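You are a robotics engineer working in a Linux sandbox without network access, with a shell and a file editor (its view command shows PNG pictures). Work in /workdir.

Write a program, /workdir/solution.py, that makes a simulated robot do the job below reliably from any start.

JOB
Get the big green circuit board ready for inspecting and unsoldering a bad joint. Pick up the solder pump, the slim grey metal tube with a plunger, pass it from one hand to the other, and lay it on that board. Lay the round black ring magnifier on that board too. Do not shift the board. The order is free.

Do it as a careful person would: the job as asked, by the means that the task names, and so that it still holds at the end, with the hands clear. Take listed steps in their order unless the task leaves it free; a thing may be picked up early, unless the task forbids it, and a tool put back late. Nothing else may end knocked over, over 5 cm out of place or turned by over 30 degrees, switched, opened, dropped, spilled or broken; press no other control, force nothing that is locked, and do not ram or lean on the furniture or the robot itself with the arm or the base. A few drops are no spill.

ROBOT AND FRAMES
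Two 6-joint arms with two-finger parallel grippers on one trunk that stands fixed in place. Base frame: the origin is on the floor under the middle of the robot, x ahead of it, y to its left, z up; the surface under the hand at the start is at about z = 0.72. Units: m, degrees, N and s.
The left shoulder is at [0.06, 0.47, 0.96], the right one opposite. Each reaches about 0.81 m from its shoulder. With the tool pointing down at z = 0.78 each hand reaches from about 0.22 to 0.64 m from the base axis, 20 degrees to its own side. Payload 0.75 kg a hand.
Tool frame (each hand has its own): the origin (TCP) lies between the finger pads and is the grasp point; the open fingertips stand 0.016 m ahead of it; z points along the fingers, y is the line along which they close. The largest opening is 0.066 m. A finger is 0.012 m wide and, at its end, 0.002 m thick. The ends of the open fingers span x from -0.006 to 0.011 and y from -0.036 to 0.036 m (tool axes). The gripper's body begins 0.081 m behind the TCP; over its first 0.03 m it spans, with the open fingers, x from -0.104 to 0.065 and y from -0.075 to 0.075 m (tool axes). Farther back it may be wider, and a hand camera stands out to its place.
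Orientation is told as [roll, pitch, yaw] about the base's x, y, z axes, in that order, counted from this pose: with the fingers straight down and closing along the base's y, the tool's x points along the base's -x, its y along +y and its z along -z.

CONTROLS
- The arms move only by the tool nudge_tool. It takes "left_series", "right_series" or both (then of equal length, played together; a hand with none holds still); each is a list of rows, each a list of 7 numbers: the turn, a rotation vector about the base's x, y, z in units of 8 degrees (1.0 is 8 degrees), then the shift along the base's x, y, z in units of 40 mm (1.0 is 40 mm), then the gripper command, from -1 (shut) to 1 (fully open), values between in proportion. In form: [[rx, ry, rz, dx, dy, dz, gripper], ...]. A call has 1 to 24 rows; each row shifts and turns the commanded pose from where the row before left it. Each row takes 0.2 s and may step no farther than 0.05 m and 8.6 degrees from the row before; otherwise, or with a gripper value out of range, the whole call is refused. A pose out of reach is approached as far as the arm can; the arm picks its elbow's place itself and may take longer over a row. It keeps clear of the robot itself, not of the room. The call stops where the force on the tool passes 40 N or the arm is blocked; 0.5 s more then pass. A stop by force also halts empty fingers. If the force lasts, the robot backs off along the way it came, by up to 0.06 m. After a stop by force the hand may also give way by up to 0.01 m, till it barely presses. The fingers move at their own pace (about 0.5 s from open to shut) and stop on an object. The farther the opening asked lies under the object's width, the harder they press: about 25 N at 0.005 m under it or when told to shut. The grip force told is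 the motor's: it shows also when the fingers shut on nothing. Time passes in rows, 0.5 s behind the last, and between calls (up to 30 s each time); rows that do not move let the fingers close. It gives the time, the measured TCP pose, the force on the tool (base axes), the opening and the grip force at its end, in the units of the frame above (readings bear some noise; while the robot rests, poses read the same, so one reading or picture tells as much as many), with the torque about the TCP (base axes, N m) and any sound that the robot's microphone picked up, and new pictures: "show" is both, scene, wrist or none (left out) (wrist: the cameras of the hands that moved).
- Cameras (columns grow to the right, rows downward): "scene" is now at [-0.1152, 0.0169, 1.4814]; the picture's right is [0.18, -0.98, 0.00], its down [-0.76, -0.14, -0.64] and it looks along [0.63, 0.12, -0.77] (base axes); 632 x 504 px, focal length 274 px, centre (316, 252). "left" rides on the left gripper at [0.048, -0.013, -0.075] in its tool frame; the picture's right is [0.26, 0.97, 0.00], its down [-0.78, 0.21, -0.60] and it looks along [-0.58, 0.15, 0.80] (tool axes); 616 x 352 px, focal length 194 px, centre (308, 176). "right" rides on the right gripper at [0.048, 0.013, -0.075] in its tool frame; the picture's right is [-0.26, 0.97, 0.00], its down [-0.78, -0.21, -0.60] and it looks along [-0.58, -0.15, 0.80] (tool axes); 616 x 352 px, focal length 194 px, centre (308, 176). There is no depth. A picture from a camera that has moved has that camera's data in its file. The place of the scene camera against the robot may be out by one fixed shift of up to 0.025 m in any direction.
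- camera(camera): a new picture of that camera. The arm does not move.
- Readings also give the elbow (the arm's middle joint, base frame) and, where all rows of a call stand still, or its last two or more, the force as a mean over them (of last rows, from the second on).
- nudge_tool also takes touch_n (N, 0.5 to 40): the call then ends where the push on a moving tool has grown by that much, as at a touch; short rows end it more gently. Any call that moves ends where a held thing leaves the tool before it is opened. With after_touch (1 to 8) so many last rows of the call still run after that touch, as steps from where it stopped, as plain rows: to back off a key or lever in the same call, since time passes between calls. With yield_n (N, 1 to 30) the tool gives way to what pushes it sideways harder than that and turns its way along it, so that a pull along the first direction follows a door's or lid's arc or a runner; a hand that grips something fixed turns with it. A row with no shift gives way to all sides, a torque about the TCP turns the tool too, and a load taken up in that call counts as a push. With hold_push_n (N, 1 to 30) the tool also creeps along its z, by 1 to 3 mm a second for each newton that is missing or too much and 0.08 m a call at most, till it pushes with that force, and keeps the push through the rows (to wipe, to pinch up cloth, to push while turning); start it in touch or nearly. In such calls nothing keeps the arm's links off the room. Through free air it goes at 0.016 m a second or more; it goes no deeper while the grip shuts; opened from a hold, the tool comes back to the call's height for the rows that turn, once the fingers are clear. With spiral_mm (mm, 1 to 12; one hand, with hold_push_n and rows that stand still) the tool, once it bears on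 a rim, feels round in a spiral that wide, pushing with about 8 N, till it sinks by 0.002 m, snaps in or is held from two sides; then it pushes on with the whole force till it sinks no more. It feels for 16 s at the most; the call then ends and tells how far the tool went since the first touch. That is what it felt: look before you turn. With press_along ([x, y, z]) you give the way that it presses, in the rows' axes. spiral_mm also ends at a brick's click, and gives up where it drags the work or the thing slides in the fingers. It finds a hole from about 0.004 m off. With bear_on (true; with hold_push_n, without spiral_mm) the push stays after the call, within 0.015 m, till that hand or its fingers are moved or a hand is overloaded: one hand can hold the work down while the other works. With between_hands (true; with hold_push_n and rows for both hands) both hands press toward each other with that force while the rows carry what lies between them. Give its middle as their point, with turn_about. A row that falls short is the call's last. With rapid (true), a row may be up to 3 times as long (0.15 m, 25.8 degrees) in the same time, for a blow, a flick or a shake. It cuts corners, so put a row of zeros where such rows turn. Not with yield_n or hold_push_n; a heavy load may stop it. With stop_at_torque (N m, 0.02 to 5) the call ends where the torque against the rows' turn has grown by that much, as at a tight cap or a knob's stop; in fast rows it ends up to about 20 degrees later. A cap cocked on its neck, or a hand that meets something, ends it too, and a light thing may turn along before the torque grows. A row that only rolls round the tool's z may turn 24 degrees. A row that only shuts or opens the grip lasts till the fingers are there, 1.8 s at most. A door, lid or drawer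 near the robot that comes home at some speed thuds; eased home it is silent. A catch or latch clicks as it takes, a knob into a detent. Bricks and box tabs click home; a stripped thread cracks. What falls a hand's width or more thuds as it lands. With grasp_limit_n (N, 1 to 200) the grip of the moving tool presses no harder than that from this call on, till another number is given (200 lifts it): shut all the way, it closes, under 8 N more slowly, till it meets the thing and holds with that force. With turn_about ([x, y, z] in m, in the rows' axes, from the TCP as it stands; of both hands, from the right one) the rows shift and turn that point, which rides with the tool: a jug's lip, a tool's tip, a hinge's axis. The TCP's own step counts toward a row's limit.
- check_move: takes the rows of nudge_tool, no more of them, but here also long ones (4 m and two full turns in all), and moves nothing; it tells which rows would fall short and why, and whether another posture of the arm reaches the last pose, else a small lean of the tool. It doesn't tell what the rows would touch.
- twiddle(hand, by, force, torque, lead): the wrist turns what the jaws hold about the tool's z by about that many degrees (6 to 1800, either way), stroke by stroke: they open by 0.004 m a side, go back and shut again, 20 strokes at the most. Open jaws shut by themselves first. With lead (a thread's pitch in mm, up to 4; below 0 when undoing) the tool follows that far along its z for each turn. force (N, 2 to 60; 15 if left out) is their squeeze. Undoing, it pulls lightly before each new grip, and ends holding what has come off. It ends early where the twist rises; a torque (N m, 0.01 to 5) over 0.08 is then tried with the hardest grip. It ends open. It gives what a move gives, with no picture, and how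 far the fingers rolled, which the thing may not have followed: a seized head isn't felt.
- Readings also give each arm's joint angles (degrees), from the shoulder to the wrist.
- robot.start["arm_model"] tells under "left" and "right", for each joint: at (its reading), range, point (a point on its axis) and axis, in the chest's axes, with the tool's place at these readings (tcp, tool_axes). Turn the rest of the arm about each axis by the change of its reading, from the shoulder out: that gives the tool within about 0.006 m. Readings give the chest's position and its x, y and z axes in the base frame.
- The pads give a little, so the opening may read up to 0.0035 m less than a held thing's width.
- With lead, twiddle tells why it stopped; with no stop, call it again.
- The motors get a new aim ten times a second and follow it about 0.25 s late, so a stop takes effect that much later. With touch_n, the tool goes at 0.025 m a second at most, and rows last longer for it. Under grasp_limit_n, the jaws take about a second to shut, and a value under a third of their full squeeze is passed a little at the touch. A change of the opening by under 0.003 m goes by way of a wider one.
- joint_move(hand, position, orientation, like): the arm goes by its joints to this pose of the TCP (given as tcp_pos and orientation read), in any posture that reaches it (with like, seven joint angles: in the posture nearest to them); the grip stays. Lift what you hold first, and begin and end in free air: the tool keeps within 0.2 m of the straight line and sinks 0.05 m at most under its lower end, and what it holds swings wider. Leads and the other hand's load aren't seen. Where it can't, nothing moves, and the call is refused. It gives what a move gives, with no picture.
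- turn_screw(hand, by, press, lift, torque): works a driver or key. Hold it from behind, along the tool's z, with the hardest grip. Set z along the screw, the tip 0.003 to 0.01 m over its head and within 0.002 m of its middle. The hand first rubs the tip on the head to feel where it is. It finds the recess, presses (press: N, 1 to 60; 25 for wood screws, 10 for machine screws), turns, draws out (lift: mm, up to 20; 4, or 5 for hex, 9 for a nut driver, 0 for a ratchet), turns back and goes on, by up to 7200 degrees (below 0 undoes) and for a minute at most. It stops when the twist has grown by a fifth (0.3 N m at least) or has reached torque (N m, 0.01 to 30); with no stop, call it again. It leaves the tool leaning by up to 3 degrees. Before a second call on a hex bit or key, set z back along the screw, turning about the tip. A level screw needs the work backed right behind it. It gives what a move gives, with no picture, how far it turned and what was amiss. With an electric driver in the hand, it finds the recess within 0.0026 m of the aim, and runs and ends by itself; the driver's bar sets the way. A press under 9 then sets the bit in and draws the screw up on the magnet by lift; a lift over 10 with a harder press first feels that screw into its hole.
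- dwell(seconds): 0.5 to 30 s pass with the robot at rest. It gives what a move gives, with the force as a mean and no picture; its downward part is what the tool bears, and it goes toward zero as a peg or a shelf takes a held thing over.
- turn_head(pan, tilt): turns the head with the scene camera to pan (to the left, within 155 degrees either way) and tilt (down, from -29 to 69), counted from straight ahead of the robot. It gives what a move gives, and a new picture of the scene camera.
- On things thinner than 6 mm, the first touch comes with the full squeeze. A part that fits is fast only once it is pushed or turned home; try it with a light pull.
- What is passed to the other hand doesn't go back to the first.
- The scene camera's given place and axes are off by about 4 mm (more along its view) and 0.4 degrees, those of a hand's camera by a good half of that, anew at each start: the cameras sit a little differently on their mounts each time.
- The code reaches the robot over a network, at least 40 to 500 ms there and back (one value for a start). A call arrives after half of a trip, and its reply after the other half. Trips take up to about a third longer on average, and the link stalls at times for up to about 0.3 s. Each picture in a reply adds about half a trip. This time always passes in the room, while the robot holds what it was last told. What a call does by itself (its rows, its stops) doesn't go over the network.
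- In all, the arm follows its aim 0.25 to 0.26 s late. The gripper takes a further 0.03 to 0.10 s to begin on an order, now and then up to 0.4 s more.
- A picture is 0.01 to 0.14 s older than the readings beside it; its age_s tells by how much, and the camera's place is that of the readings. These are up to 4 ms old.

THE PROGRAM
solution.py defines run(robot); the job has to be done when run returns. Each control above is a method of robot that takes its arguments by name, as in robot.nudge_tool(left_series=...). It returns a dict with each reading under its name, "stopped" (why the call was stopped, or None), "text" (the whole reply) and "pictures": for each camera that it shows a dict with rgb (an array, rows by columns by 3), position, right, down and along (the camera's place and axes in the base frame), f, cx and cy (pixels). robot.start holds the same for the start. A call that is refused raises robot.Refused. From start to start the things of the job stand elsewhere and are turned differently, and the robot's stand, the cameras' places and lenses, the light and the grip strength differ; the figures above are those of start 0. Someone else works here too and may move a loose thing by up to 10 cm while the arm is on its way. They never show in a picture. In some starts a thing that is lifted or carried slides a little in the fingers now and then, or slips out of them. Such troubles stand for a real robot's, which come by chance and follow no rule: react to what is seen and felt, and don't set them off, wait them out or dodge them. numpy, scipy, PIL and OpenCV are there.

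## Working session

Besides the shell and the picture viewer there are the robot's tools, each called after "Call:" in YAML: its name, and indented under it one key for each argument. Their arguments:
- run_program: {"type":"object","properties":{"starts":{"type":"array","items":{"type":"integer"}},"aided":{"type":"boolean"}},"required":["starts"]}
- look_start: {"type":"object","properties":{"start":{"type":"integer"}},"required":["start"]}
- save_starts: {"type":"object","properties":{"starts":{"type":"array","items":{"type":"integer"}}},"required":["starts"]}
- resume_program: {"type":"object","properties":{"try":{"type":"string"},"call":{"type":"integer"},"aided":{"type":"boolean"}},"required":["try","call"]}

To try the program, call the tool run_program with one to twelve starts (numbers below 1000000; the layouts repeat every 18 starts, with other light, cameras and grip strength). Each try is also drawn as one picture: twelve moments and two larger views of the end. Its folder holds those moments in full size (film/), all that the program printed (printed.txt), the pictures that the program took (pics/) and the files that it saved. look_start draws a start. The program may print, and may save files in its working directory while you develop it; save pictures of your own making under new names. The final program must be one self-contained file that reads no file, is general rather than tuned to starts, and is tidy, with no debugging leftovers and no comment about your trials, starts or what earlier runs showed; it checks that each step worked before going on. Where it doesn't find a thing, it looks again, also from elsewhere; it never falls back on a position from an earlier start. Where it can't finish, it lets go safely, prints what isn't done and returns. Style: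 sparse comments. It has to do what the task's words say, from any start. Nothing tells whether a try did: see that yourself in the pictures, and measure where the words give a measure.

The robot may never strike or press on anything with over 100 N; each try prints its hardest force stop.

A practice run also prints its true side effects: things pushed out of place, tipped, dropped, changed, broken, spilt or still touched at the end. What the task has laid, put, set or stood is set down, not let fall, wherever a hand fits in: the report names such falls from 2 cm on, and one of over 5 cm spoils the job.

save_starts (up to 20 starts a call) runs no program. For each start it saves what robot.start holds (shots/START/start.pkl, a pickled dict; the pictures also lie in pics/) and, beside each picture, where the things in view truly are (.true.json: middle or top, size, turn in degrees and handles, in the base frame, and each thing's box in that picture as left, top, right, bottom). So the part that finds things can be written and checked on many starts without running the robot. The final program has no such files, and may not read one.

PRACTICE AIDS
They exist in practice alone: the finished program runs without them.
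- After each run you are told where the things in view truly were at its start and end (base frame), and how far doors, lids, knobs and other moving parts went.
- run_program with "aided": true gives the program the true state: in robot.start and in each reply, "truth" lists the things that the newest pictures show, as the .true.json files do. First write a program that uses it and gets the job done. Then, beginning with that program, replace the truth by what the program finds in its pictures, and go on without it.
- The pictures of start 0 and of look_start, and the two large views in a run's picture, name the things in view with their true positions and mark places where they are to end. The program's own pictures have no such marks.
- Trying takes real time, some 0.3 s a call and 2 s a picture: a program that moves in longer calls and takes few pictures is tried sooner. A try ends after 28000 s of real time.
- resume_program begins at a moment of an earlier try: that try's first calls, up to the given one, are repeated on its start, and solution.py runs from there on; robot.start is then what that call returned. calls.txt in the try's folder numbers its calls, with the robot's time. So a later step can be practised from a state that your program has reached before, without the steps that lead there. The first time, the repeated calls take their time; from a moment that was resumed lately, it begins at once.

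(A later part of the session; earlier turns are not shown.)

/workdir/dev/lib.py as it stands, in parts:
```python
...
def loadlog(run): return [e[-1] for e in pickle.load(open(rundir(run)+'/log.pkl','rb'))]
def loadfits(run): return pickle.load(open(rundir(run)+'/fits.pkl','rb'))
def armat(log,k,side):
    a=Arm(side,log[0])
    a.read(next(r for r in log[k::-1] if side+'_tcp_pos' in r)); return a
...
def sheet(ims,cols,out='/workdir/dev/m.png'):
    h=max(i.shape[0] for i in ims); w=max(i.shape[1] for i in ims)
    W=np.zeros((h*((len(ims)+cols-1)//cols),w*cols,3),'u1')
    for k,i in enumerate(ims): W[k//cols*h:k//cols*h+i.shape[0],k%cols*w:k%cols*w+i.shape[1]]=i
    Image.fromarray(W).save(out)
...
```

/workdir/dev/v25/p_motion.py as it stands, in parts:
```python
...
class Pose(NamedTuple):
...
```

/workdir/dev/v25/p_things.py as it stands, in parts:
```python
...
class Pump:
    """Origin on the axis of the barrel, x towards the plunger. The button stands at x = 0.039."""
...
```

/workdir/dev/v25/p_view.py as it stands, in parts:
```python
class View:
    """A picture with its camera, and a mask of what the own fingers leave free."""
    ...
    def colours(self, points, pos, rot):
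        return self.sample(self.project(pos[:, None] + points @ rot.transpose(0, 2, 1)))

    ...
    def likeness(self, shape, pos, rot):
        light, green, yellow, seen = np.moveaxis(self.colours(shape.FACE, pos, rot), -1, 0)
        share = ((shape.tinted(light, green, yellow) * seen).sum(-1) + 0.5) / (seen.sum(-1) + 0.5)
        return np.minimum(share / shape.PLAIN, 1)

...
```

```bash
cd /workdir/dev; head -110 ../runs/023_start68/dbg.txt; cat show.py; cat lib.py
```

```text
board [0.43, 0.46, 0.26, 0.31]
board [0.43, 0.46, 0.26, 0.31, 0.41, 0.46, 0.31, 0.34]
board [0.43, 0.46, 0.26, 0.31, 0.41, 0.46, 0.31, 0.34, 0.5, 0.47, 0.24, 0.32]
4 l boar 0.09 u0.67 s0.36 z1.1 BAD bias [0. 0. 0.] skew [0. 0. 0.]
4 r boar 0.72 u0.70 s0.65 z0.7 bias [3.8 0.  0.9] skew [-1.8 -1.2 -0.4]
5 s pump 0.82 u0.08 s1.00 z1.3 at [ 520. -270.  730.] yaw 170 d [0.5 3.4 0. ]
5 s pump 0.68 u0.07 s1.00 z1.0 at [ 495. -265.  730.] yaw -11 d [3.1 0.7 0. ]
5 s pump 0.77 u0.12 s1.00 z1.0 at [ 480. -262.  730.] yaw -11 d [ 3.  -2.9  0. ]
5 s pump 0.81 u0.06 s1.00 z1.9 at [ 516. -269.  730.] yaw 170 d [11.4 -2.7  0. ]
5 s pump 0.72 u0.28 s1.00 z0.3 at [601.  84. 730.] yaw 0 d [-1.8  0.2  0. ]
5 s pump 0.66 u0.26 s0.95 z0.1 at [631.  84. 730.] yaw 180 d [ 0.2 -0.4  0. ]
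   plan look there cost 2.80
6 r boar 0.64 u0.65 s0.26 z0.7 bias [ 2.8  0.5 -0.8] skew [-0.5 -2.   0.7]
6 r pump 0.74 u0.10 s1.00 z1.5 at [ 515. -265.  731.] yaw 170 d [3.7 2.  1.2]
6 r pump 0.49 u0.07 s1.00 z1.2 at [ 482. -258.  730.] yaw -9 d [-1.6  1.5 -0.4]
6 r pump 0.48 u0.13 s1.00 z2.2 BAD at [ 476. -256.  727.] yaw -11 d [13.8 -2.9 -2.7]
6 r pump 0.73 u0.11 s1.00 z3.8 at [ 515. -264.  730.] yaw 170 d [25.2 -4.4  0. ]
6 r pump 0.51 u0.11 s1.00 z4.6 at [ 514. -269.  749.] yaw 170 d [-38.4   5.   19.1]
6 r pump 0.39 u0.13 s1.00 z1.5 BAD at [ 517. -266.  735.] yaw -10 d [-8.8  0.4  4.9]
6 r pump 0.36 u0.13 s0.80 z0.3 BAD at [ 637. -170.  806.] yaw 166 d [ 0.4 -0.5 -0.1]
6 r pump 0.37 u0.16 s0.83 z0.9 BAD at [ 603. -164.  808.] yaw -14 d [-5.7 -2.   1.3]
6 r pump 0.33 u0.34 s0.71 z0.8 BAD at [ 596. -159.  808.] yaw -43 d [ 1.6 -3.   0.9]
6 r pump 0.24 u0.32 s0.77 z1.4 BAD at [ 621. -180.  807.] yaw 135 d [ 6.4 -4.1  0.6]
6 r pump 0.37 u0.47 s0.39 z0.3 BAD at [ 615. -107.  809.] yaw -165 d [-0.4 -0.1 -0.6]
6 r pump 0.31 u0.44 s0.39 z1.3 BAD at [ 585. -113.  807.] yaw 17 d [-3.   1.  -1.8]
   plan grip the solder pump cost 0.00
8 r boar 0.56 u0.50 s0.10 z1.1 bias [ 2.1 -5.  -2.8] skew [ 0.1 -1.9  0.8]
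8 r pump 0.79 u0.21 s0.86 z0.2 at [ 514. -265.  730.] yaw 170 d [-0.7 -0.1 -0.2]
9 r pump 0.01 u0.23 s0.85 z0.6 BAD at [ 511. -264.  730.] yaw 170 d [-2.6  1.2  0.7]
## SETBACK 9 the solder pump is no longer where it was
   plan look there cost 2.80
12 r boar 0.45 u0.74 s0.26 z0.6 bias [ 3.  -1.9 -1.9] skew [ 0.1 -1.9  0.9]
12 r pump 0.54 u0.19 s1.00 z1.9 BAD at [ 518. -216.  730.] yaw 22 d [-6.2 -2.1  0.3]
12 r pump 0.74 u0.16 s1.00 z3.0 at [ 532. -211.  734.] yaw -158 d [-15.9 -11.    4.4]
12 r pump 0.47 u0.19 s1.00 z2.4 BAD at [ 497. -224.  725.] yaw 21 d [15.1  4.4 -4.9]
12 r pump 0.72 u0.16 s1.00 z4.0 at [ 532. -210.  730.] yaw -158 d [23.3 10.3 -0. ]
12 r pump 0.66 u0.14 s1.00 z4.5 at [ 531. -212.  741.] yaw -158 d [-34.  -11.8  11.1]
12 r pump 0.38 u0.21 s1.00 z1.2 BAD at [ 536. -209.  732.] yaw 21 d [-2.6 -1.5  2.3]
12 r pump 0.36 u0.10 s1.00 z0.4 BAD at [ 616. -181.  806.] yaw -15 d [ 2.1 -1.1  0.2]
12 r pump 0.36 u0.08 s0.84 z1.3 BAD at [ 631. -186.  807.] yaw 165 d [-10.4   1.    1.5]
12 r pump 0.28 u0.18 s1.00 z1.1 BAD at [ 668. -153.  804.] yaw 59 d [ 4.9  5.2 -2.5]
12 r pump 0.33 u0.18 s1.00 z1.8 BAD at [ 664. -147.  810.] yaw -119 d [-12.5 -12.1   2.7]
12 r pump 0.35 u0.30 s0.71 z0.8 BAD at [ 616. -135.  806.] yaw -87 d [ 1.7  2.9 -1.7]
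12 r pump 0.17 u0.35 s0.72 z0.1 BAD at [ 615. -166.  806.] yaw 90 d [ 0.4 -0.3 -0.3]
   plan look there cost 2.80
13 r boar 0.39 u0.75 s0.31 z0.5 bias [ 2.  -0.6 -3. ] skew [-0.  -2.3  0.6]
13 r pump 0.72 u0.18 s1.00 z2.3 at [ 533. -210.  729.] yaw -158 d [11.9  5.5 -0.7]
13 r pump 0.46 u0.17 s1.00 z1.7 BAD at [ 502. -222.  729.] yaw 21 d [ 8.4  0.8 -0.8]
13 r pump 0.70 u0.19 s1.00 z4.2 at [ 533. -210.  737.] yaw -158 d [-30.1  -8.4   7. ]
13 r pump 0.36 u0.21 s1.00 z1.3 BAD at [ 533. -210.  732.] yaw 22 d [-2.2 -0.8  2.2]
13 r pump 0.47 u0.19 s1.00 z2.7 BAD at [ 496. -224.  726.] yaw 20 d [17.   5.3 -3.6]
13 r pump 0.43 u0.25 s0.90 z1.5 BAD at [ 510. -219.  733.] yaw -159 d [3.5 3.  2.8]
13 r pump 0.50 u0.25 s0.58 z0.9 BAD at [671. -51. 810.] yaw 165 d [ 4.   4.8 -1. ]
13 r pump 0.30 u0.12 s0.60 z0.7 BAD at [639. -47. 810.] yaw -14 d [-1.   2.2 -1.7]
13 r pump 0.32 u0.07 s1.00 z1.0 BAD at [ 611. -176.  805.] yaw -17 d [ 6.3 -1.6 -0.8]
13 r pump 0.33 u0.07 s1.00 z0.7 BAD at [ 635. -183.  804.] yaw 165 d [ 3.2 -1.6 -1.5]
13 r pump 0.27 u0.11 s1.00 z0.7 BAD at [ 672. -173.  806.] yaw 77 d [-2.   1.5 -0. ]
13 r pump 0.28 u0.10 s1.00 z0.9 BAD at [ 678. -147.  807.] yaw -107 d [-3.3  0.4  0.2]
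   plan grip the solder pump cost 1.34
14 r boar 0.56 u0.78 s0.18 z0.9 bias [ 2.1 -0.   0.8] skew [ 0.3 -1.9  0.8]
14 r pump 0.62 u0.20 s0.86 z0.3 at [ 533. -209.  730.] yaw -158 d [0.5 0.8 0.2]
15 r pump 0.58 u0.28 s0.89 z0.3 at [ 534. -210.  731.] yaw -158 d [ 0.2 -0.5  0.5]
16 r pump 0.57 u0.40 s0.83 z0.3 at [ 534. -210.  730.] yaw -158 d [ 0.3 -0.2 -0.6]
  grip miss [ 0.9 -0.9  4.2]
  grip miss [-0.  -0.8  0.9] [-11.4, -6.3, 8.8]
   plan lift the solder pump clear cost 0.43
21 r pump 0.55 u0.39 s0.48 z1.4 hold [-17.7  -2.1  13.8] s 23.2 pitch 19.8 w 18.2
   plan bring the hands together cost 3.15
25 r boar 0.63 u0.50 s0.37 z2.2 bias [-0.5 -6.5 -6.4] skew [-2.2 -0.3  0.6]
25 r pump 0.31 u0.43 s0.48 z0.7 BAD hold [-17.4  -1.9  13.8] s 22.9 pitch 19.5 w 18.4
26 r boar 0.64 u0.50 s0.32 z0.7 bias [-1.5 -7.  -6.9] skew [-2.2  0.1  0.7]
26 r pump 0.28 u0.35 s0.48 z1.3 BAD hold [-20.2  -2.9  13.4] s 25.5 pitch 22.5 w 18.4
28 l boar 0.44 u0.78 s0.64 z1.9 bias [  1.1 -13.7  -4.9] skew [ 1.5 -2.5 -4.9]
28 l pump 0.51 u0.28 s1.00 z0.9 at [485. -57. 872.] yaw -20 d [-2.1  1.1 -0.9]
29 l boar 0.42 u0.76 s0.59 z0.7 bias [  1.5 -13.4  -4.5] skew [ 1.5 -2.4 -5.4]
29 l pump 0.13 u0.29 s1.00 z0.9 BAD at [485. -58. 871.] yaw -20 d [-2.3  0.5 -1.2]
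## SETBACK 29 the taking hand does not see the solder pump
34 r boar 0.62 u0.50 s0.36 z0.6 bias [-0.8 -6.6 -6.6] skew [-2.2 -0.   0.4]
34 r pump 0.34 u0.39 s0.51 z1.1 BAD hold [-16.1  -3.2  12.7] s 21.4 pitch 19.9 w 18.1
   plan bring the hands together cost 2.83
35 r boar 0.63 u0.50 s0.35 z0.6 bias [-1.6 -7.5 -6.7] skew [-1.9  0.2  0.4]
35 r pump 0.44 u0.39 s0.48 z0.3 hold [-16.9  -2.3  14. ] s 22.4 pitch 19.2 w 18.1
36 r boar 0.63 u0.50 s0.29 z0.7 bias [-2.5 -8.2 -7.1] skew [-1.9  0.1  0.3]
36 r pump 0.46 u0.41 s0.48 z0.3 hold [-17.3  -2.8  14. ] s 22.8 pitch 19.1 w 18.1
38 l boar 0.58 u0.76 s0.65 z1.1 bias [  0.7 -13.8  -3.4] skew [ 0.5 -2.7 -5.1]
38 l pump 0.42 u0.27 s1.00 z0.9 at [485. -53. 863.] yaw -30 d [-2.8  1.5 -0.2]
39 l boar 0.49 u0.77 s0.56 z0.6 bias [  1.1 -13.3  -3.5] skew [ 0.5 -2.5 -5.5]
39 l pump 0.26 u0.33 s1.00 z1.7 BAD at [486. -57. 865.] yaw -28 d [-1.8 -2.2  2.1]
## SETBACK 39 the taking hand does not see the solder pump
44 r boar 0.63 u0.50 s0.37 z0.8 bias [-1.8 -8.3 -6.5] skew [-1.8 -0.1 -0.1]
44 r pump 0.45 u0.38 s0.48 z0.2 hold [-17.2  -2.7  14.4] s 22.9 pitch 19.0 w 18.0
   plan bring the hands together cost 2.85
45 r boar 0.62 u0.50 s0.35 z0.4 bias [-2.1 -7.9 -6.8] skew [-1.9 -0.1 -0.1]
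45 r pump 0.40 u0.41 s0.48 z0.2 BAD hold [-17.4  -2.4  14.5] s 23.0 pitch 18.8 w 18.0
46 r boar 0.63 u0.50 s0.28 z0.7 bias [-3.  -8.4 -7.3] skew [-1.8  0.   0.1]
46 r pump 0.46 u0.40 s0.48 z0.0 hold [-17.3  -2.7  14.4] s 23.0 pitch 18.9 w 18.0
49 l boar 0.58 u0.62 s0.65 z0.6 bias [  0.8 -13.6  -3.3] skew [ 0.4 -2.6 -5.1]
49 l pump 0.37 u0.26 s1.00 z0.6 BAD at [487. -57. 859.] yaw -30 d [-1.3 -0.2 -0.6]
## SETBACK 49 the taking hand does not see the solder pump
54 r boar 0.64 u0.39 s0.37 z0.6 bias [-2.7 -8.4 -6.9] skew [-1.6 -0.2 -0.3]
54 r pump 0.52 u0.39 s0.48 z0.1 hold [-17.2  -2.8  14.3] s 22.8 pitch 19.1 w 18.3
   plan bring the hands together cost 2.89
55 r boar 0.62 u0.50 s0.34 z0.6 bias [-2.  -7.6 -7.4] skew [-1.7 -0.3 -0.1]
55 r pump 0.38 u0.41 s0.54 z0.8 BAD hold [-18.1  -3.3  14.1] s 23.7 pitch 20.2 w 18.3
56 r boar 0.65 u0.50 s0.32 z0.4 bias [-2.3 -7.3 -7.6] skew [-1.8 -0.2  0. ]
56 r pump 0.36 u0.41 s0.52 z0.8 BAD hold [-18.2  -3.2  14.1] s 23.8 pitch 20.1 w 18.3
58 l boar 0.56 u0.77 s0.69 z1.1 bias [  0.7 -13.3  -4.8] skew [ 1.4 -2.6 -5.3]
58 l pump 0.43 u0.28 s1.00 z0.8 at [485. -56. 873.] yaw -20 d [-2.2 -0.4 -0.4]
59 l boar 0.38 u0.76 s0.59 z0.4 bias [  1.3 -13.5  -4.9] skew [ 1.5 -2.5 -5.4]
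59 l pump 0.32 u0.28 s1.00 z0.6 BAD at [486. -56. 874.] yaw -20 d [-1.7 -0.4 -0.1]
# show.py run first last : wrist pictures with the fitted outlines
from lib import *
run=sys.argv[1]; ks=[int(x) for x in sys.argv[2:]]
log=loadlog(run); fits,_=loadfits(run); ims=[]
for k in (range(ks[0],ks[1]+1) if len(ks)==2 else ks):
    for side,pic in (log[k].get('pictures') or {}).items() if k<len(log) else []:
        o=np.ascontiguousarray((255*(pic['rgb']/255.)**0.7).astype('u1')); y=14
        mine=[f for f in fits if f['k']==k and f['side']==side]
        for f in mine: dots(o,f['px'],(255,0,0) if f['good'] else (0,0,255))
        if side=='scene': o=np.ascontiguousarray(o[100:452,8:624])
        for t in [f['txt'] for f in mine] or [f'{k} {side}']: cv2.putText(o,t,(3,352-y),0,0.5,(255,255,0),1); y+=16
        ims.append(o)
sheet(ims[:15],3)
import pickle,json,glob,os,time,sys
from PIL import Image
for _f in ('p_motion','p_view','p_things','p_plan','p_job','dbg'):
    exec(compile(open(f'/workdir/dev/{_f}.py').read(),_f+'.py','exec'))
np.set_printoptions(precision=4,suppress=True,linewidth=200)
def start(i): return pickle.load(open(f'/workdir/shots/{i}/start.pkl','rb'))
def truth(i):
    T={}
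    for c in ('scene','left','right'):
        for t in json.load(open(f'/workdir/shots/{i}/pics/000_{c}.true.json'))['things']: T.setdefault(t['name'],t)
    return T
def rundir(run): return sorted(glob.glob(f'/workdir/runs/*{run}'))[-1]
def loadlog(run): return [e[-1] for e in pickle.load(open(rundir(run)+'/log.pkl','rb'))]
def loadfits(run): return pickle.load(open(rundir(run)+'/fits.pkl','rb'))
def armat(log,k,side):
    a=Arm(side,log[0])
    a.read(next(r for r in log[k::-1] if side+'_tcp_pos' in r)); return a
def tru(log,k,name):
    for r in log[k::-1]:
        for t in r.get('truth') or []:
            if t['name']==name: return t
def dots(o,px,col,scale=1):
    for p in px:
        if abs(p).max()<3000: cv2.circle(o,tuple(int(x) for x in ((p+.5)*scale-.5)*8),7,col,-1,cv2.LINE_AA,3)
def draw(pic,view,items,gamma=0.7,scale=1,crop=None,label=''):
    o=(255*(pic['rgb']/255.)**gamma).astype('u1')
    m=view.image[...,3]<0.5; o[m]=o[m]*0.7+np.array([0,0,60])
    o=cv2.resize(o,None,fx=scale,fy=scale,interpolation=cv2.INTER_CUBIC)
    for shape,pose,col in items:
        px,n,w=view.outline(shape,pose[0][None],pose[1][None]); dots(o,px[0][w[0]>0],col,scale)
    if crop is not None:
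        c=view.project(crop[0])*scale; o=cv2.getRectSubPix(o,(crop[1],crop[1]),tuple(float(x) for x in np.round(c)))
    cv2.putText(o,label,(3,o.shape[0]-5),0,0.45,(255,255,0),1)
    return o
def sheet(ims,cols,out='/workdir/dev/m.png'):
    h=max(i.shape[0] for i in ims); w=max(i.shape[1] for i in ims)
    W=np.zeros((h*((len(ims)+cols-1)//cols),w*cols,3),'u1')
    for k,i in enumerate(ims): W[k//cols*h:k//cols*h+i.shape[0],k%cols*w:k%cols*w+i.shape[1]]=i
    Image.fromarray(W).save(out)
PAL=[(220,0,0),(0,150,0),(0,0,230),(200,130,0),(160,0,180),(0,160,170),(90,90,90),(255,100,160),(120,180,0),(0,0,0),(130,70,20),(80,140,255)]
def scatter(groups,xl,yl,title='',size=(300,300),grid=(1,1)):
    w,h=size; o=np.full((h,w,3),255,'u1'); X=lambda x:int((x-xl[0])/(xl[1]-xl[0])*w); Y=lambda y:int(h-(y-yl[0])/(yl[1]-yl[0])*h)
    for x in np.arange(np.ceil(xl[0]/grid[0])*grid[0],xl[1],grid[0]): cv2.line(o,(X(x),0),(X(x),h),(120,)*3 if abs(x)<1e-9 else (220,)*3); cv2.putText(o,'%g'%round(x,3),(X(x)+1,h-3),0,0.3,(0,0,0),1)
    for y in np.arange(np.ceil(yl[0]/grid[1])*grid[1],yl[1],grid[1]): cv2.line(o,(0,Y(y)),(w,Y(y)),(120,)*3 if abs(y)<1e-9 else (220,)*3); cv2.putText(o,'%g'%round(y,3),(2,Y(y)-1),0,0.3,(0,0,0),1)
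    for i,(xs,ys) in enumerate(groups):
        for x,y in zip(xs,ys): cv2.circle(o,(X(np.clip(x,*xl)),Y(np.clip(y,*yl))),2,PAL[i%12],-1)
    cv2.putText(o,title,(30,14),0,0.45,(0,0,0),1); cv2.rectangle(o,(0,0),(w-1,h-1),(0,0,0)); return o
```

```bash
cd /workdir/dev; python show.py 023_start68 4 5 8 9 13 21 26 28 29 39 49 59
```

```text
(no output)
```

View /workdir/dev/m.png

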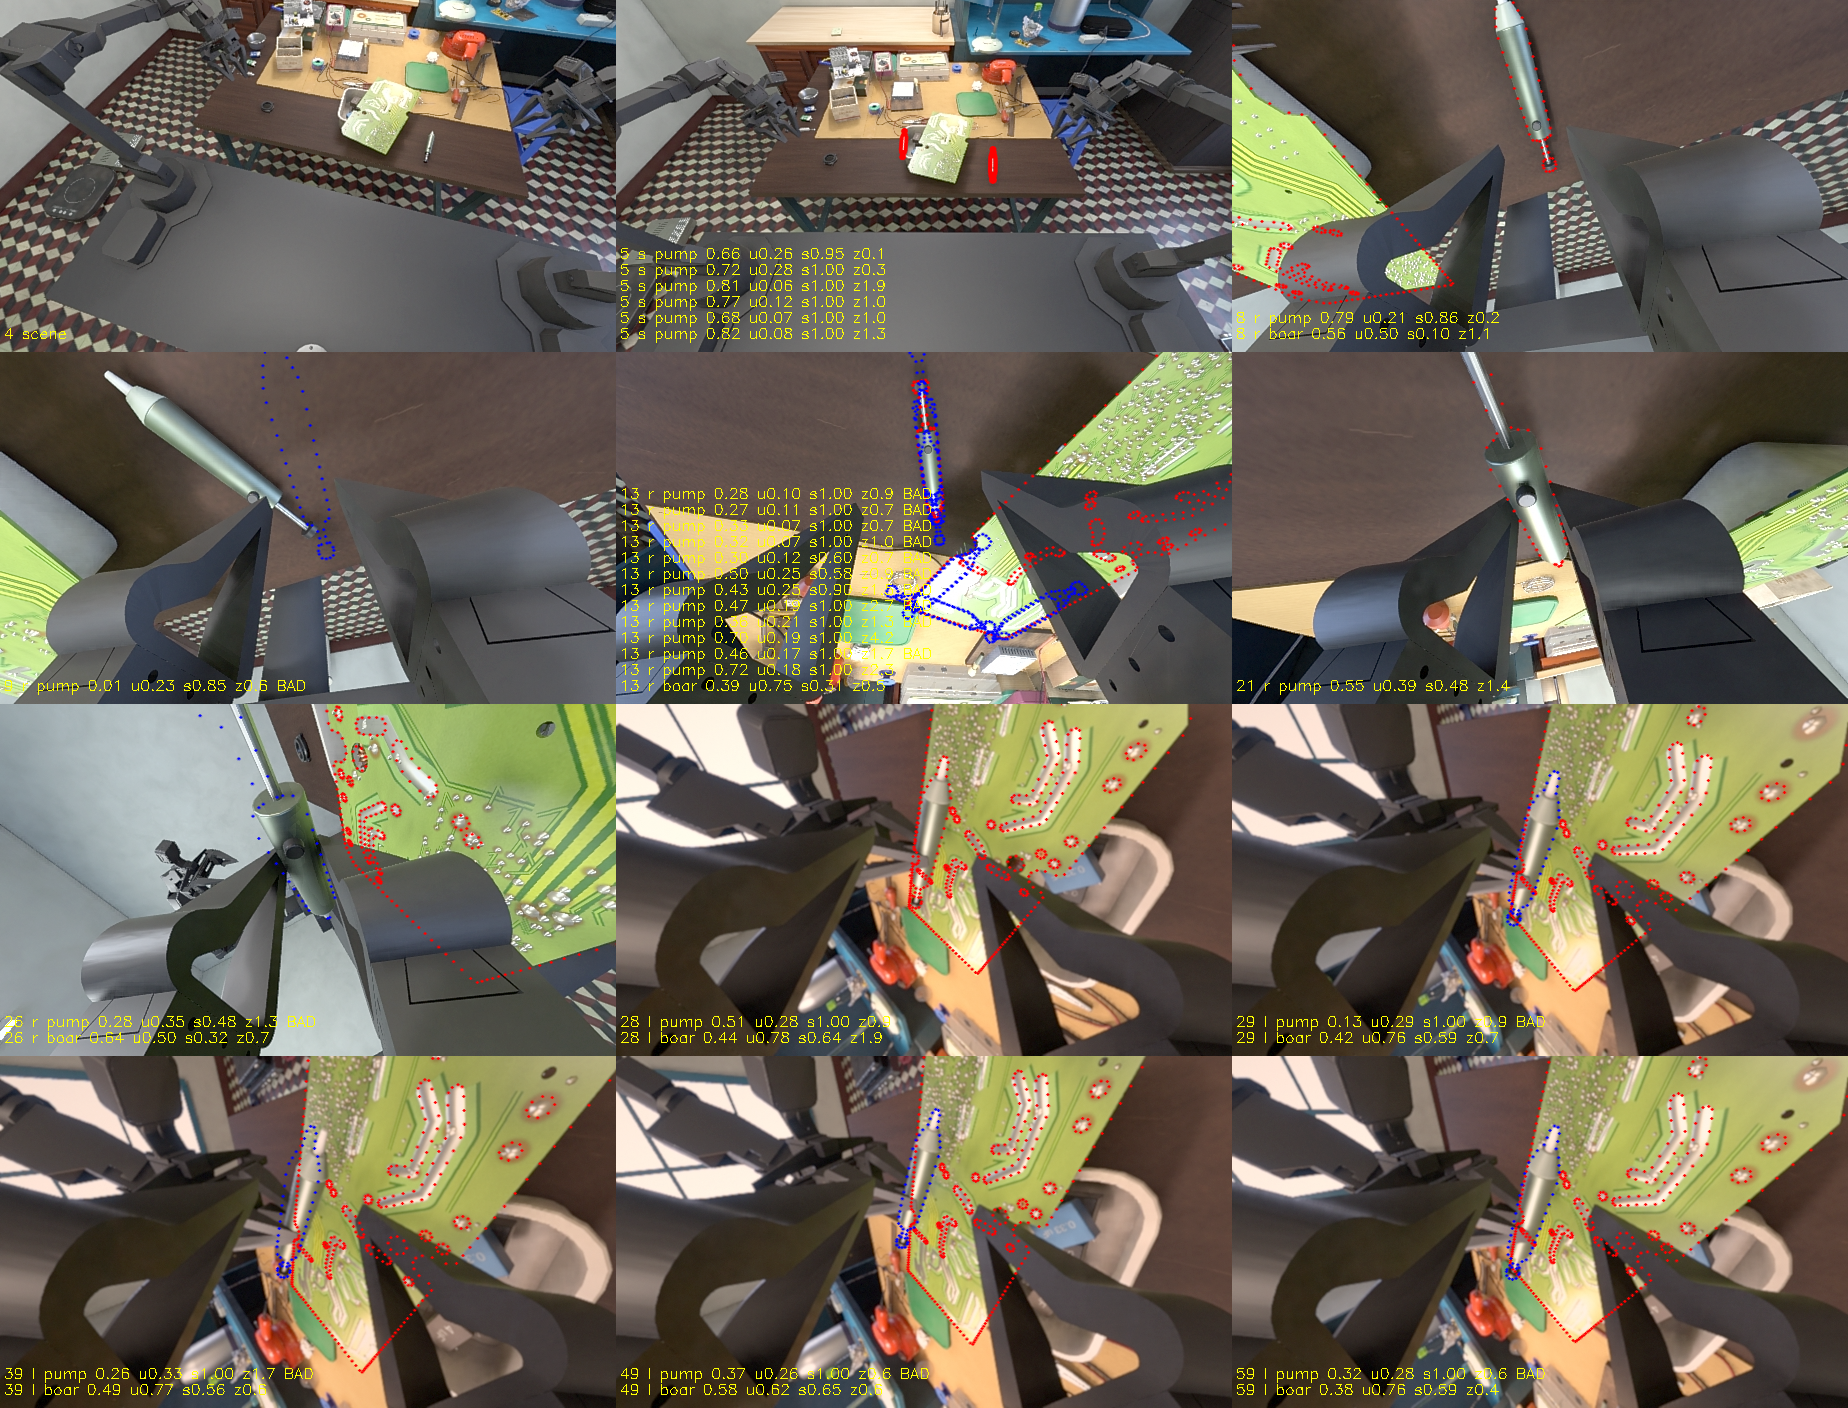

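```bash
cd /workdir/dev; cat > c68.py <<'E'
from lib import *
def mkview(log,f):
    pic=log[f['k']]['pictures'][f['side']]
    if f['side']=='scene': return View(pic)
    a=armat(log,f['k'],f['side']); a.bias=f['arm']['bias']; a.skew=f['arm']['skew']; a.spread=f['arm']['spread']; a.gauged=Pose(*f['arm']['gauged'])
    return View(pic,a)
if __name__=='__main__':
  run='023_start68'; log=loadlog(run); fits,_=loadfits(run)
  for f in fits:
    if f['shape']=='solder pump' and f['k'] in (8,21,25,26,28,29,38,39,49,58,59):
        v=mkview(log,f); pos,rot=f['pose']
        c=v.colours(Pump.FACE,pos[None],rot[None])[0]
        print(f['txt'],'like %.2f'%v.likeness(Pump,pos[None],rot[None])[0]); print('  L',c[:,0].round(),'g/L',(c[:,1]/c[:,0]).round(2),'y/L',(c[:,2]/c[:,0]).round(2),c[:,3])
E
python c68.py; grep -n "ring" ../runs/023_start68/dbg.txt | head -60
```

```text
8 r pump 0.79 u0.21 s0.86 z0.2 like 1.00
  L [213. 120. 136. 143. 170. 167. 164.  98.] g/L [0.09 0.18 0.16 0.16 0.14 0.15 0.15 0.04] y/L [ 0.04  0.12  0.12  0.13  0.11  0.11  0.12 -0.03] [1. 1. 1. 1. 1. 1. 1. 1.]
21 r pump 0.55 u0.39 s0.48 z1.4 like 1.00
  L [251. 251. 251. 251. 251. 207.  10. 229.] g/L [0.03 0.03 0.03 0.03 0.03 0.05 0.32 0.11] y/L [0.01 0.01 0.01 0.01 0.01 0.   0.21 0.05] [1. 1. 1. 1. 1. 1. 1. 1.]
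25 r pump 0.31 u0.43 s0.48 z0.7 BAD like 0.62
  L [57. 58. 54. 49. 38. 31. 19. 38.] g/L [0.2  0.21 0.18 0.21 0.2  0.18 0.25 0.26] y/L [0.12 0.13 0.11 0.11 0.13 0.15 0.34 0.05] [1. 1. 1. 1. 1. 1. 1. 1.]
26 r pump 0.28 u0.35 s0.48 z1.3 BAD like 0.90
  L [51. 58. 57. 54. 51. 46. 17. 33.] g/L [0.19 0.2  0.2  0.19 0.22 0.2  0.14 0.21] y/L [ 0.12  0.14  0.14  0.13  0.13  0.16 -0.05  0.02] [1. 1. 1. 1. 1. 1. 1. 1.]
28 l pump 0.51 u0.28 s1.00 z0.9 like 0.76
  L [163. 187. 213. 226. 229. 114.  88. 229.] g/L [-0.09 -0.06 -0.06 -0.06 -0.05 -0.09 -0.17 -0.05] y/L [0.16 0.17 0.16 0.15 0.14 0.15 0.07 0.16] [1. 1. 1. 1. 1. 1. 1. 1.]
29 l pump 0.13 u0.29 s1.00 z0.9 BAD like 0.21
  L [159. 174. 222. 225. 225. 175.  94. 220.] g/L [-0.1  -0.09 -0.1  -0.1  -0.1  -0.09 -0.17 -0.11] y/L [0.16 0.17 0.13 0.12 0.13 0.16 0.06 0.14] [1. 1. 1. 1. 1. 1. 1. 1.]
38 l pump 0.42 u0.27 s1.00 z0.9 like 0.76
  L [157. 163. 217. 226. 229. 204.  97. 227.] g/L [-0.09 -0.09 -0.07 -0.07 -0.07 -0.08 -0.18 -0.08] y/L [0.16 0.17 0.15 0.14 0.14 0.15 0.07 0.16] [1. 1. 1. 1. 1. 1. 1. 1.]
39 l pump 0.26 u0.33 s1.00 z1.7 BAD like 0.62
  L [145. 120. 111. 134. 157. 139.  99. 189.] g/L [-0.08 -0.08 -0.07 -0.08 -0.09 -0.1  -0.2  -0.14] y/L [0.16 0.18 0.19 0.18 0.18 0.18 0.06 0.16] [1. 1. 1. 1. 1. 1. 1. 1.]
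49 l pump 0.37 u0.26 s1.00 z0.6 BAD like 0.62
  L [161. 208. 225. 228. 227. 117.  98. 223.] g/L [-0.1  -0.08 -0.08 -0.08 -0.08 -0.11 -0.18 -0.09] y/L [0.16 0.15 0.15 0.14 0.14 0.15 0.09 0.16] [1. 1. 1. 1. 1. 1. 1. 1.]
58 l pump 0.43 u0.28 s1.00 z0.8 like 0.62
  L [152. 171. 199. 210. 213. 140.  84. 212.] g/L [-0.1  -0.07 -0.07 -0.09 -0.1  -0.08 -0.18 -0.11] y/L [0.16 0.17 0.15 0.14 0.14 0.15 0.08 0.14] [1. 1. 1. 1. 1. 1. 1. 1.]
59 l pump 0.32 u0.28 s1.00 z0.6 BAD like 0.48
  L [162. 183. 227. 229. 228. 170.  97. 223.] g/L [-0.09 -0.09 -0.09 -0.08 -0.09 -0.1  -0.18 -0.1 ] y/L [0.16 0.16 0.13 0.12 0.13 0.15 0.05 0.14] [1. 1. 1. 1. 1. 1. 1. 1.]
68:   plan bring the hands together cost 3.15
80:   plan bring the hands together cost 2.83
92:   plan bring the hands together cost 2.85
102:   plan bring the hands together cost 2.89
114:   plan bring the hands together cost 2.83
138:   plan grip the ring magnifier cost 0.00
144:   plan lift the ring magnifier clear cost 0.00
145:## SETBACK 91 the fingers missed the ring magnifier
148:   plan grip the ring magnifier cost 0.00
154:   plan lift the ring magnifier clear cost 0.00
156:   plan lay the ring magnifier cost 1.19
159:   plan lay the ring magnifier cost 0.62
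190:   plan bring the hands together cost 2.78
202:   plan bring the hands together cost 2.82
214:   plan bring the hands together cost 2.82
226:   plan bring the hands together cost 2.82
238:   plan bring the hands together cost 2.82
250:   plan bring the hands together cost 2.82
```

```bash
cd /workdir/dev; sed -n 122,172p ../runs/023_start68/dbg.txt; python - <<'E'
from lib import *
log=loadlog('023_start68')
for k in range(86,93): print(k,log[k].get('left_gripper_width'),log[k].get('left_finger_force'),log[k].get('left_tcp_pos'),log[k].get('left_ft_force'),log[k].get('stopped'))
E
python show.py 023_start68 84 99
```

```text
74 r boar 0.63 u0.50 s0.37 z0.9 bias [-2.2 -8.2 -6.3] skew [-1.8 -0.2 -0.2]
74 r pump 0.44 u0.39 s0.48 z0.2 hold [-17.2  -2.6  14.1] s 22.8 pitch 19.0 w 18.3
   plan lay the solder pump cost 1.87
77 r pump 0.53 u0.31 s0.48 z0.2 hold [-17.5  -2.5  14.1] s 23.1 pitch 19.6 w 18.3
   plan lay the solder pump cost 2.05
78 r pump 0.58 u0.31 s0.48 z0.3 hold [-17.8  -2.4  14.5] s 23.4 pitch 19.0 w 18.3
  room 20.4 lag 0.0
79 r pump 0.61 u0.31 s0.48 z0.2 hold [-17.7  -2.5  14.7] s 23.4 pitch 18.9 w 18.3
  room 6.5 lag 0.4
80 r pump 0.63 u0.36 s0.48 z0.1 hold [-17.3  -2.3  14.6] s 23.0 pitch 18.6 w 18.3
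  room 0.8 lag -0.8
84 s magn 0.78 u0.06 s1.00 z0.5 at [529. 368. 728.] yaw -0 d [-3.4 -0.4  0. ]
84 s magn 0.60 u0.36 s1.00 z0.9 BAD at [251. 449. 728.] yaw 0 d [-4.5 -2.7  0. ]
84 s magn 0.73 u0.35 s1.00 z0.5 BAD at [ 258. -403.  728.] yaw -0 d [-2.2  1.4  0. ]
   plan look there cost 2.80
85 l magn 0.80 u0.08 s1.00 z0.9 at [538. 365. 734.] yaw -0 d [-4.  -0.8  6.1]
   plan grip the ring magnifier cost 0.00
86 l magn 0.76 u0.09 s1.00 z1.5 at [538. 356. 729.] yaw 156 d [-0.6 -8.8  0.7]
87 l magn 0.72 u0.14 s1.00 z1.3 at [533. 357. 729.] yaw 156 d [-4.5  1.   0.6]
88 l magn 0.67 u0.20 s1.00 z1.2 at [530. 357. 729.] yaw 156 d [-3.   0.3  0.2]
  grip miss [0.1 0.7 5.1]
  grip miss [-0.3  0.5  3.2] [-9.5, 1.9, 9.6]
   plan lift the ring magnifier clear cost 0.00
## SETBACK 91 the fingers missed the ring magnifier
   plan look there cost 2.80
95 l magn 0.79 u0.07 s1.00 z1.0 at [550. 412. 737.] yaw -0 d [-2.7 -1.   8.7]
   plan grip the ring magnifier cost 0.00
96 l magn 0.76 u0.07 s1.00 z1.5 at [546. 404. 734.] yaw -45 d [-4.  -7.8  5.8]
97 l magn 0.74 u0.11 s1.00 z1.6 at [541. 405. 733.] yaw -45 d [-4.4  1.3 -0.6]
98 l magn 0.73 u0.18 s1.00 z1.2 at [539. 406. 733.] yaw -45 d [-2.   0.8 -0.7]
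  grip miss [0.9 0.3 5.9]
  grip miss [-3.1 -1.9 -2.3] [-12.9, 2.5, 6.4]
   plan lift the ring magnifier clear cost 0.00
103 l magn 0.72 u0.32 s0.83 z0.8 hold [-0.   0.1  7.8] s -0.9 pitch 14.4 w 52.5
   plan lay the ring magnifier cost 1.19
106 l boar 0.49 u0.75 s0.55 z2.5 bias [ 4.7 -5.1 -8. ] skew [ 3.3  0.1 -5. ]
106 l magn 0.59 u0.17 s0.85 z0.9 hold [-0.4  0.2  9.8] s -1.0 pitch 14.2 w 52.5
   plan lay the ring magnifier cost 0.62
107 l boar 0.42 u0.72 s0.56 z0.6 bias [ 5.6 -4.7 -8.2] skew [ 3.3  0.3 -4.9]
107 l magn 0.69 u0.18 s0.85 z0.8 hold [-0.6  0.8  9.9] s -0.3 pitch 12.9 w 52.5
  room 14.1 lag 0.0
108 l boar 0.36 u0.72 s0.55 z0.4 bias [ 6.1 -4.6 -8.3] skew [ 3.2  0.4 -4.9]
108 l magn 0.68 u0.17 s0.87 z0.6 hold [-0.4  0.2  9.6] s -0.6 pitch 12.7 w 52.5
  room 5.9 lag 1.8
109 l boar 0.35 u0.72 s0.55 z0.2 bias [ 6.  -4.5 -8.2] skew [ 3.3  0.3 -4.9]
109 l magn 0.68 u0.17 s0.85 z0.3 hold [-0.2  0.2  9.4] s -0.5 pitch 13.9 w 52.5
  room 3.7 lag 3.6
110 l boar 0.33 u0.73 s0.57 z0.1 bias [ 6.  -4.5 -8.2] skew [ 3.3  0.3 -4.9]
110 l magn 0.78 u0.16 s0.85 z0.3 hold [-0.   0.5  9.2] s -0.2 pitch 14.3 w 52.5
  room 1.7 lag 5.3
   plan look there cost 2.90
86 0.0659 0.0 [0.5272, 0.3521, 0.8219] [-13.0, 6.8, 2.8] None
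87 0.0659 0.0 [0.5287, 0.3575, 0.7818] [4.9, -2.5, 4.6] None
88 0.0659 0.2 [0.5315, 0.3661, 0.7577] [0.5, -0.6, 6.1] None
89 0.0659 0.0 [0.5291, 0.368, 0.7488] [2.7, -2.8, 5.6] None
90 0.0588 0.1 [0.529, 0.3683, 0.7469] [-9.5, 1.9, 9.6] None
91 0.0001 15.2 [0.5278, 0.3705, 0.7424] [-11.8, 4.0, 4.7] None
92 0.0362 0.0 [0.5281, 0.3708, 0.7424] [-9.6, 4.2, 4.9] None
```

View /workdir/dev/m.png

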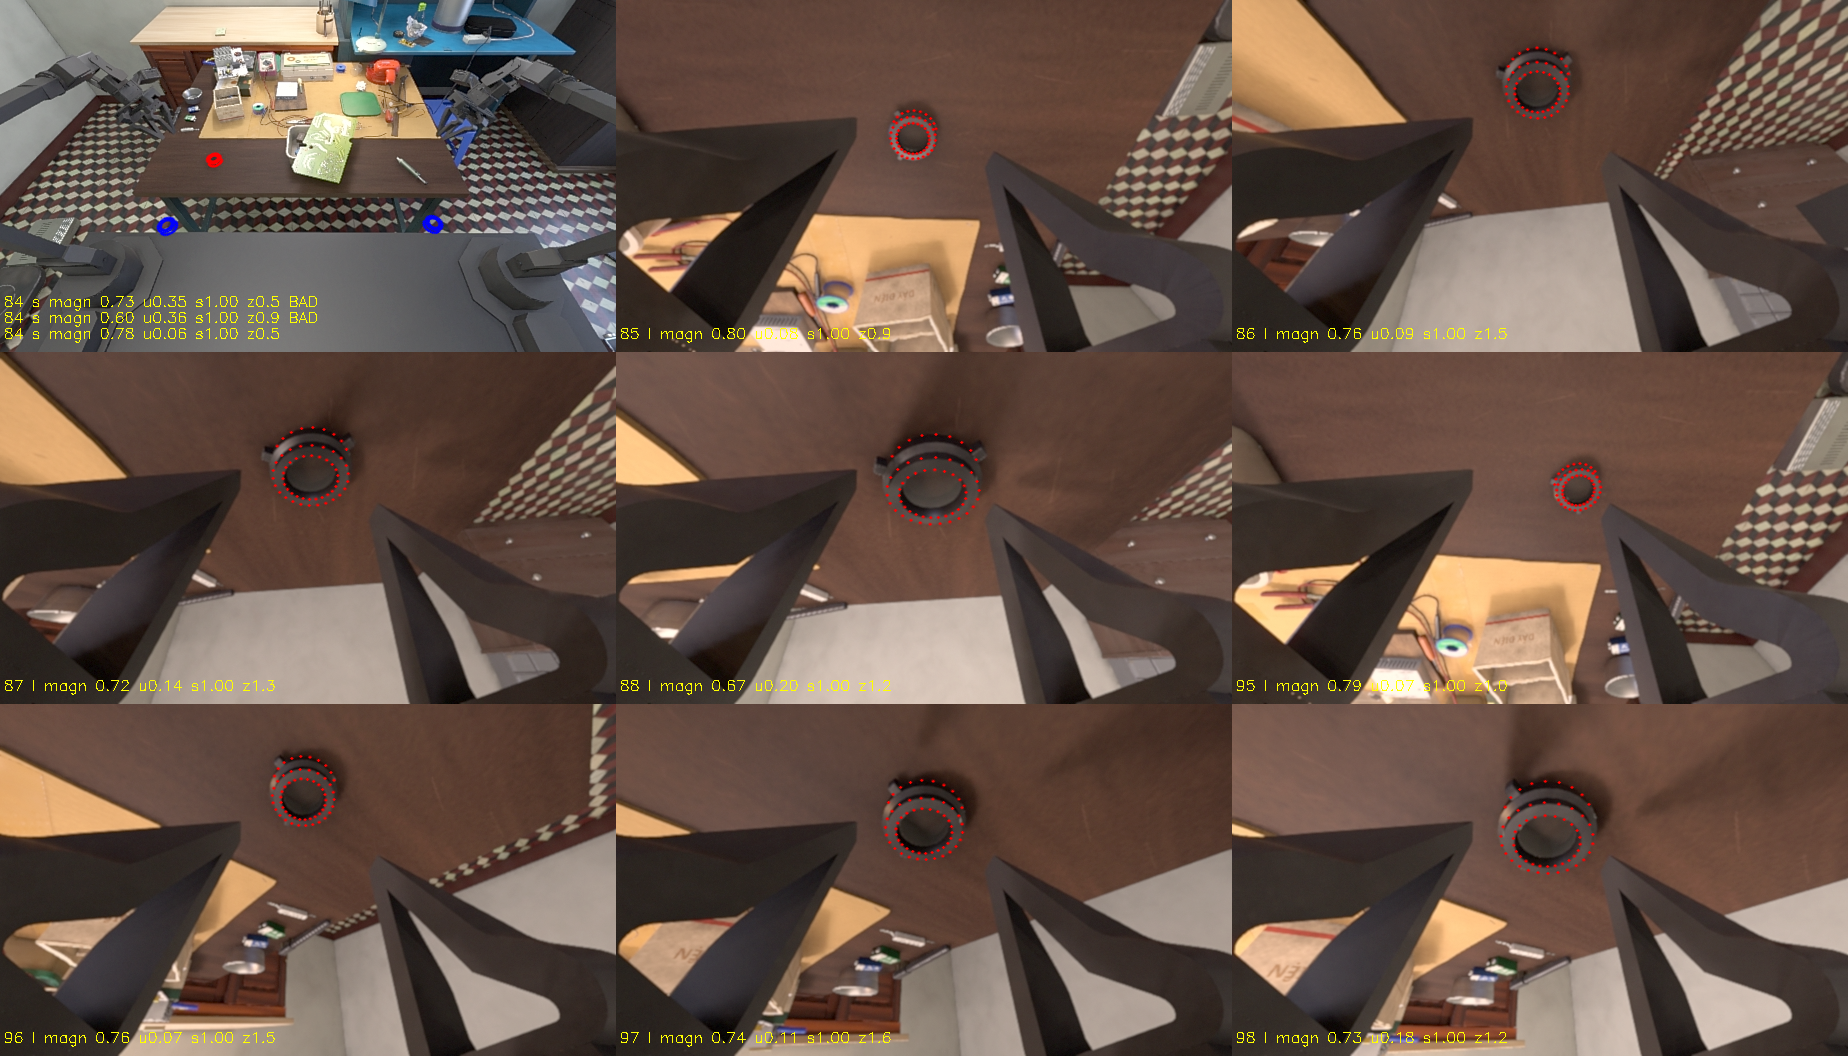

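Call:
save_starts:
  starts: [5000,5001,5002,5003,5004,5005,5006,5007,5008,5009,5010,5011,5012,5013,5014,5015,5016,5017,5018,5019]

```text
shots/5000: start.pkl, pics/000_scene.true.json, pics/000_right.true.json, pics/000_left.true.json
shots/5001: start.pkl, pics/000_scene.true.json, pics/000_right.true.json, pics/000_left.true.json
shots/5002: start.pkl, pics/000_scene.true.json, pics/000_right.true.json, pics/000_left.true.json
shots/5003: start.pkl, pics/000_scene.true.json, pics/000_right.true.json, pics/000_left.true.json
shots/5004: start.pkl, pics/000_scene.true.json, pics/000_right.true.json, pics/000_left.true.json
shots/5005: start.pkl, pics/000_scene.true.json, pics/000_right.true.json, pics/000_left.true.json
shots/5006: start.pkl, pics/000_scene.true.json, pics/000_right.true.json, pics/000_left.true.json
shots/5007: start.pkl, pics/000_scene.true.json, pics/000_right.true.json, pics/000_left.true.json
shots/5008: start.pkl, pics/000_scene.true.json, pics/000_right.true.json, pics/000_left.true.json
shots/5009: start.pkl, pics/000_scene.true.json, pics/000_right.true.json, pics/000_left.true.json
shots/5010: start.pkl, pics/000_scene.true.json, pics/000_right.true.json, pics/000_left.true.json
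shots/5011: start.pkl, pics/000_scene.true.json, pics/000_right.true.json, pics/000_left.true.json
shots/5012: start.pkl, pics/000_scene.true.json, pics/000_right.true.json, pics/000_left.true.json
shots/5013: start.pkl, pics/000_scene.true.json, pics/000_right.true.json, pics/000_left.true.json
shots/5014: start.pkl, pics/000_scene.true.json, pics/000_right.true.json, pics/000_left.true.json
shots/5015: start.pkl, pics/000_scene.true.json, pics/000_right.true.json, pics/000_left.true.json
shots/5016: start.pkl, pics/000_scene.true.json, pics/000_right.true.json, pics/000_left.true.json
shots/5017: start.pkl, pics/000_scene.true.json, pics/000_right.true.json, pics/000_left.true.json
shots/5018: start.pkl, pics/000_scene.true.json, pics/000_right.true.json, pics/000_left.true.json
shots/5019: start.pkl, pics/000_scene.true.json, pics/000_right.true.json, pics/000_left.true.json
```

```bash
cd /workdir/dev; cat ../runs/023_start68/calls.txt | sed -n 86,100p | cut -c1-200; ls ../runs/023_start68/film; python - <<'E'
from lib import *
log=loadlog('023_start68'); ims=[]
for k,c in ((85,(297,137)),(88,(318,130)),(95,(345,135)),(98,(316,125))):
    o=(255*(log[k]['pictures']['left']['rgb']/255.)**0.6).astype('u1')
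    ims.append(cv2.resize(cv2.getRectSubPix(o,(150,150),c),None,fx=3,fy=3,interpolation=cv2.INTER_CUBIC))
sheet(ims,4)
E
```

```text
86 273.8 s nudge_tool
87 276.1 s nudge_tool
88 277.7 s nudge_tool
89 278.8 s nudge_tool
90 279.8 s nudge_tool
91 281.1 s nudge_tool
92 282.3 s nudge_tool
93 284.6 s nudge_tool
94 285.4 s nudge_tool
95 290.0 s nudge_tool
96 293.2 s nudge_tool
97 295.5 s nudge_tool
98 296.8 s nudge_tool
99 297.9 s nudge_tool
100 298.9 s nudge_tool
00_0s.png
01_26s.png
02_56s.png
03_82s.png
04_115s.png
05_150s.png
06_191s.png
07_247s.png
08_295s.png
09_377s.png
10_470s.png
11_562s.png
```

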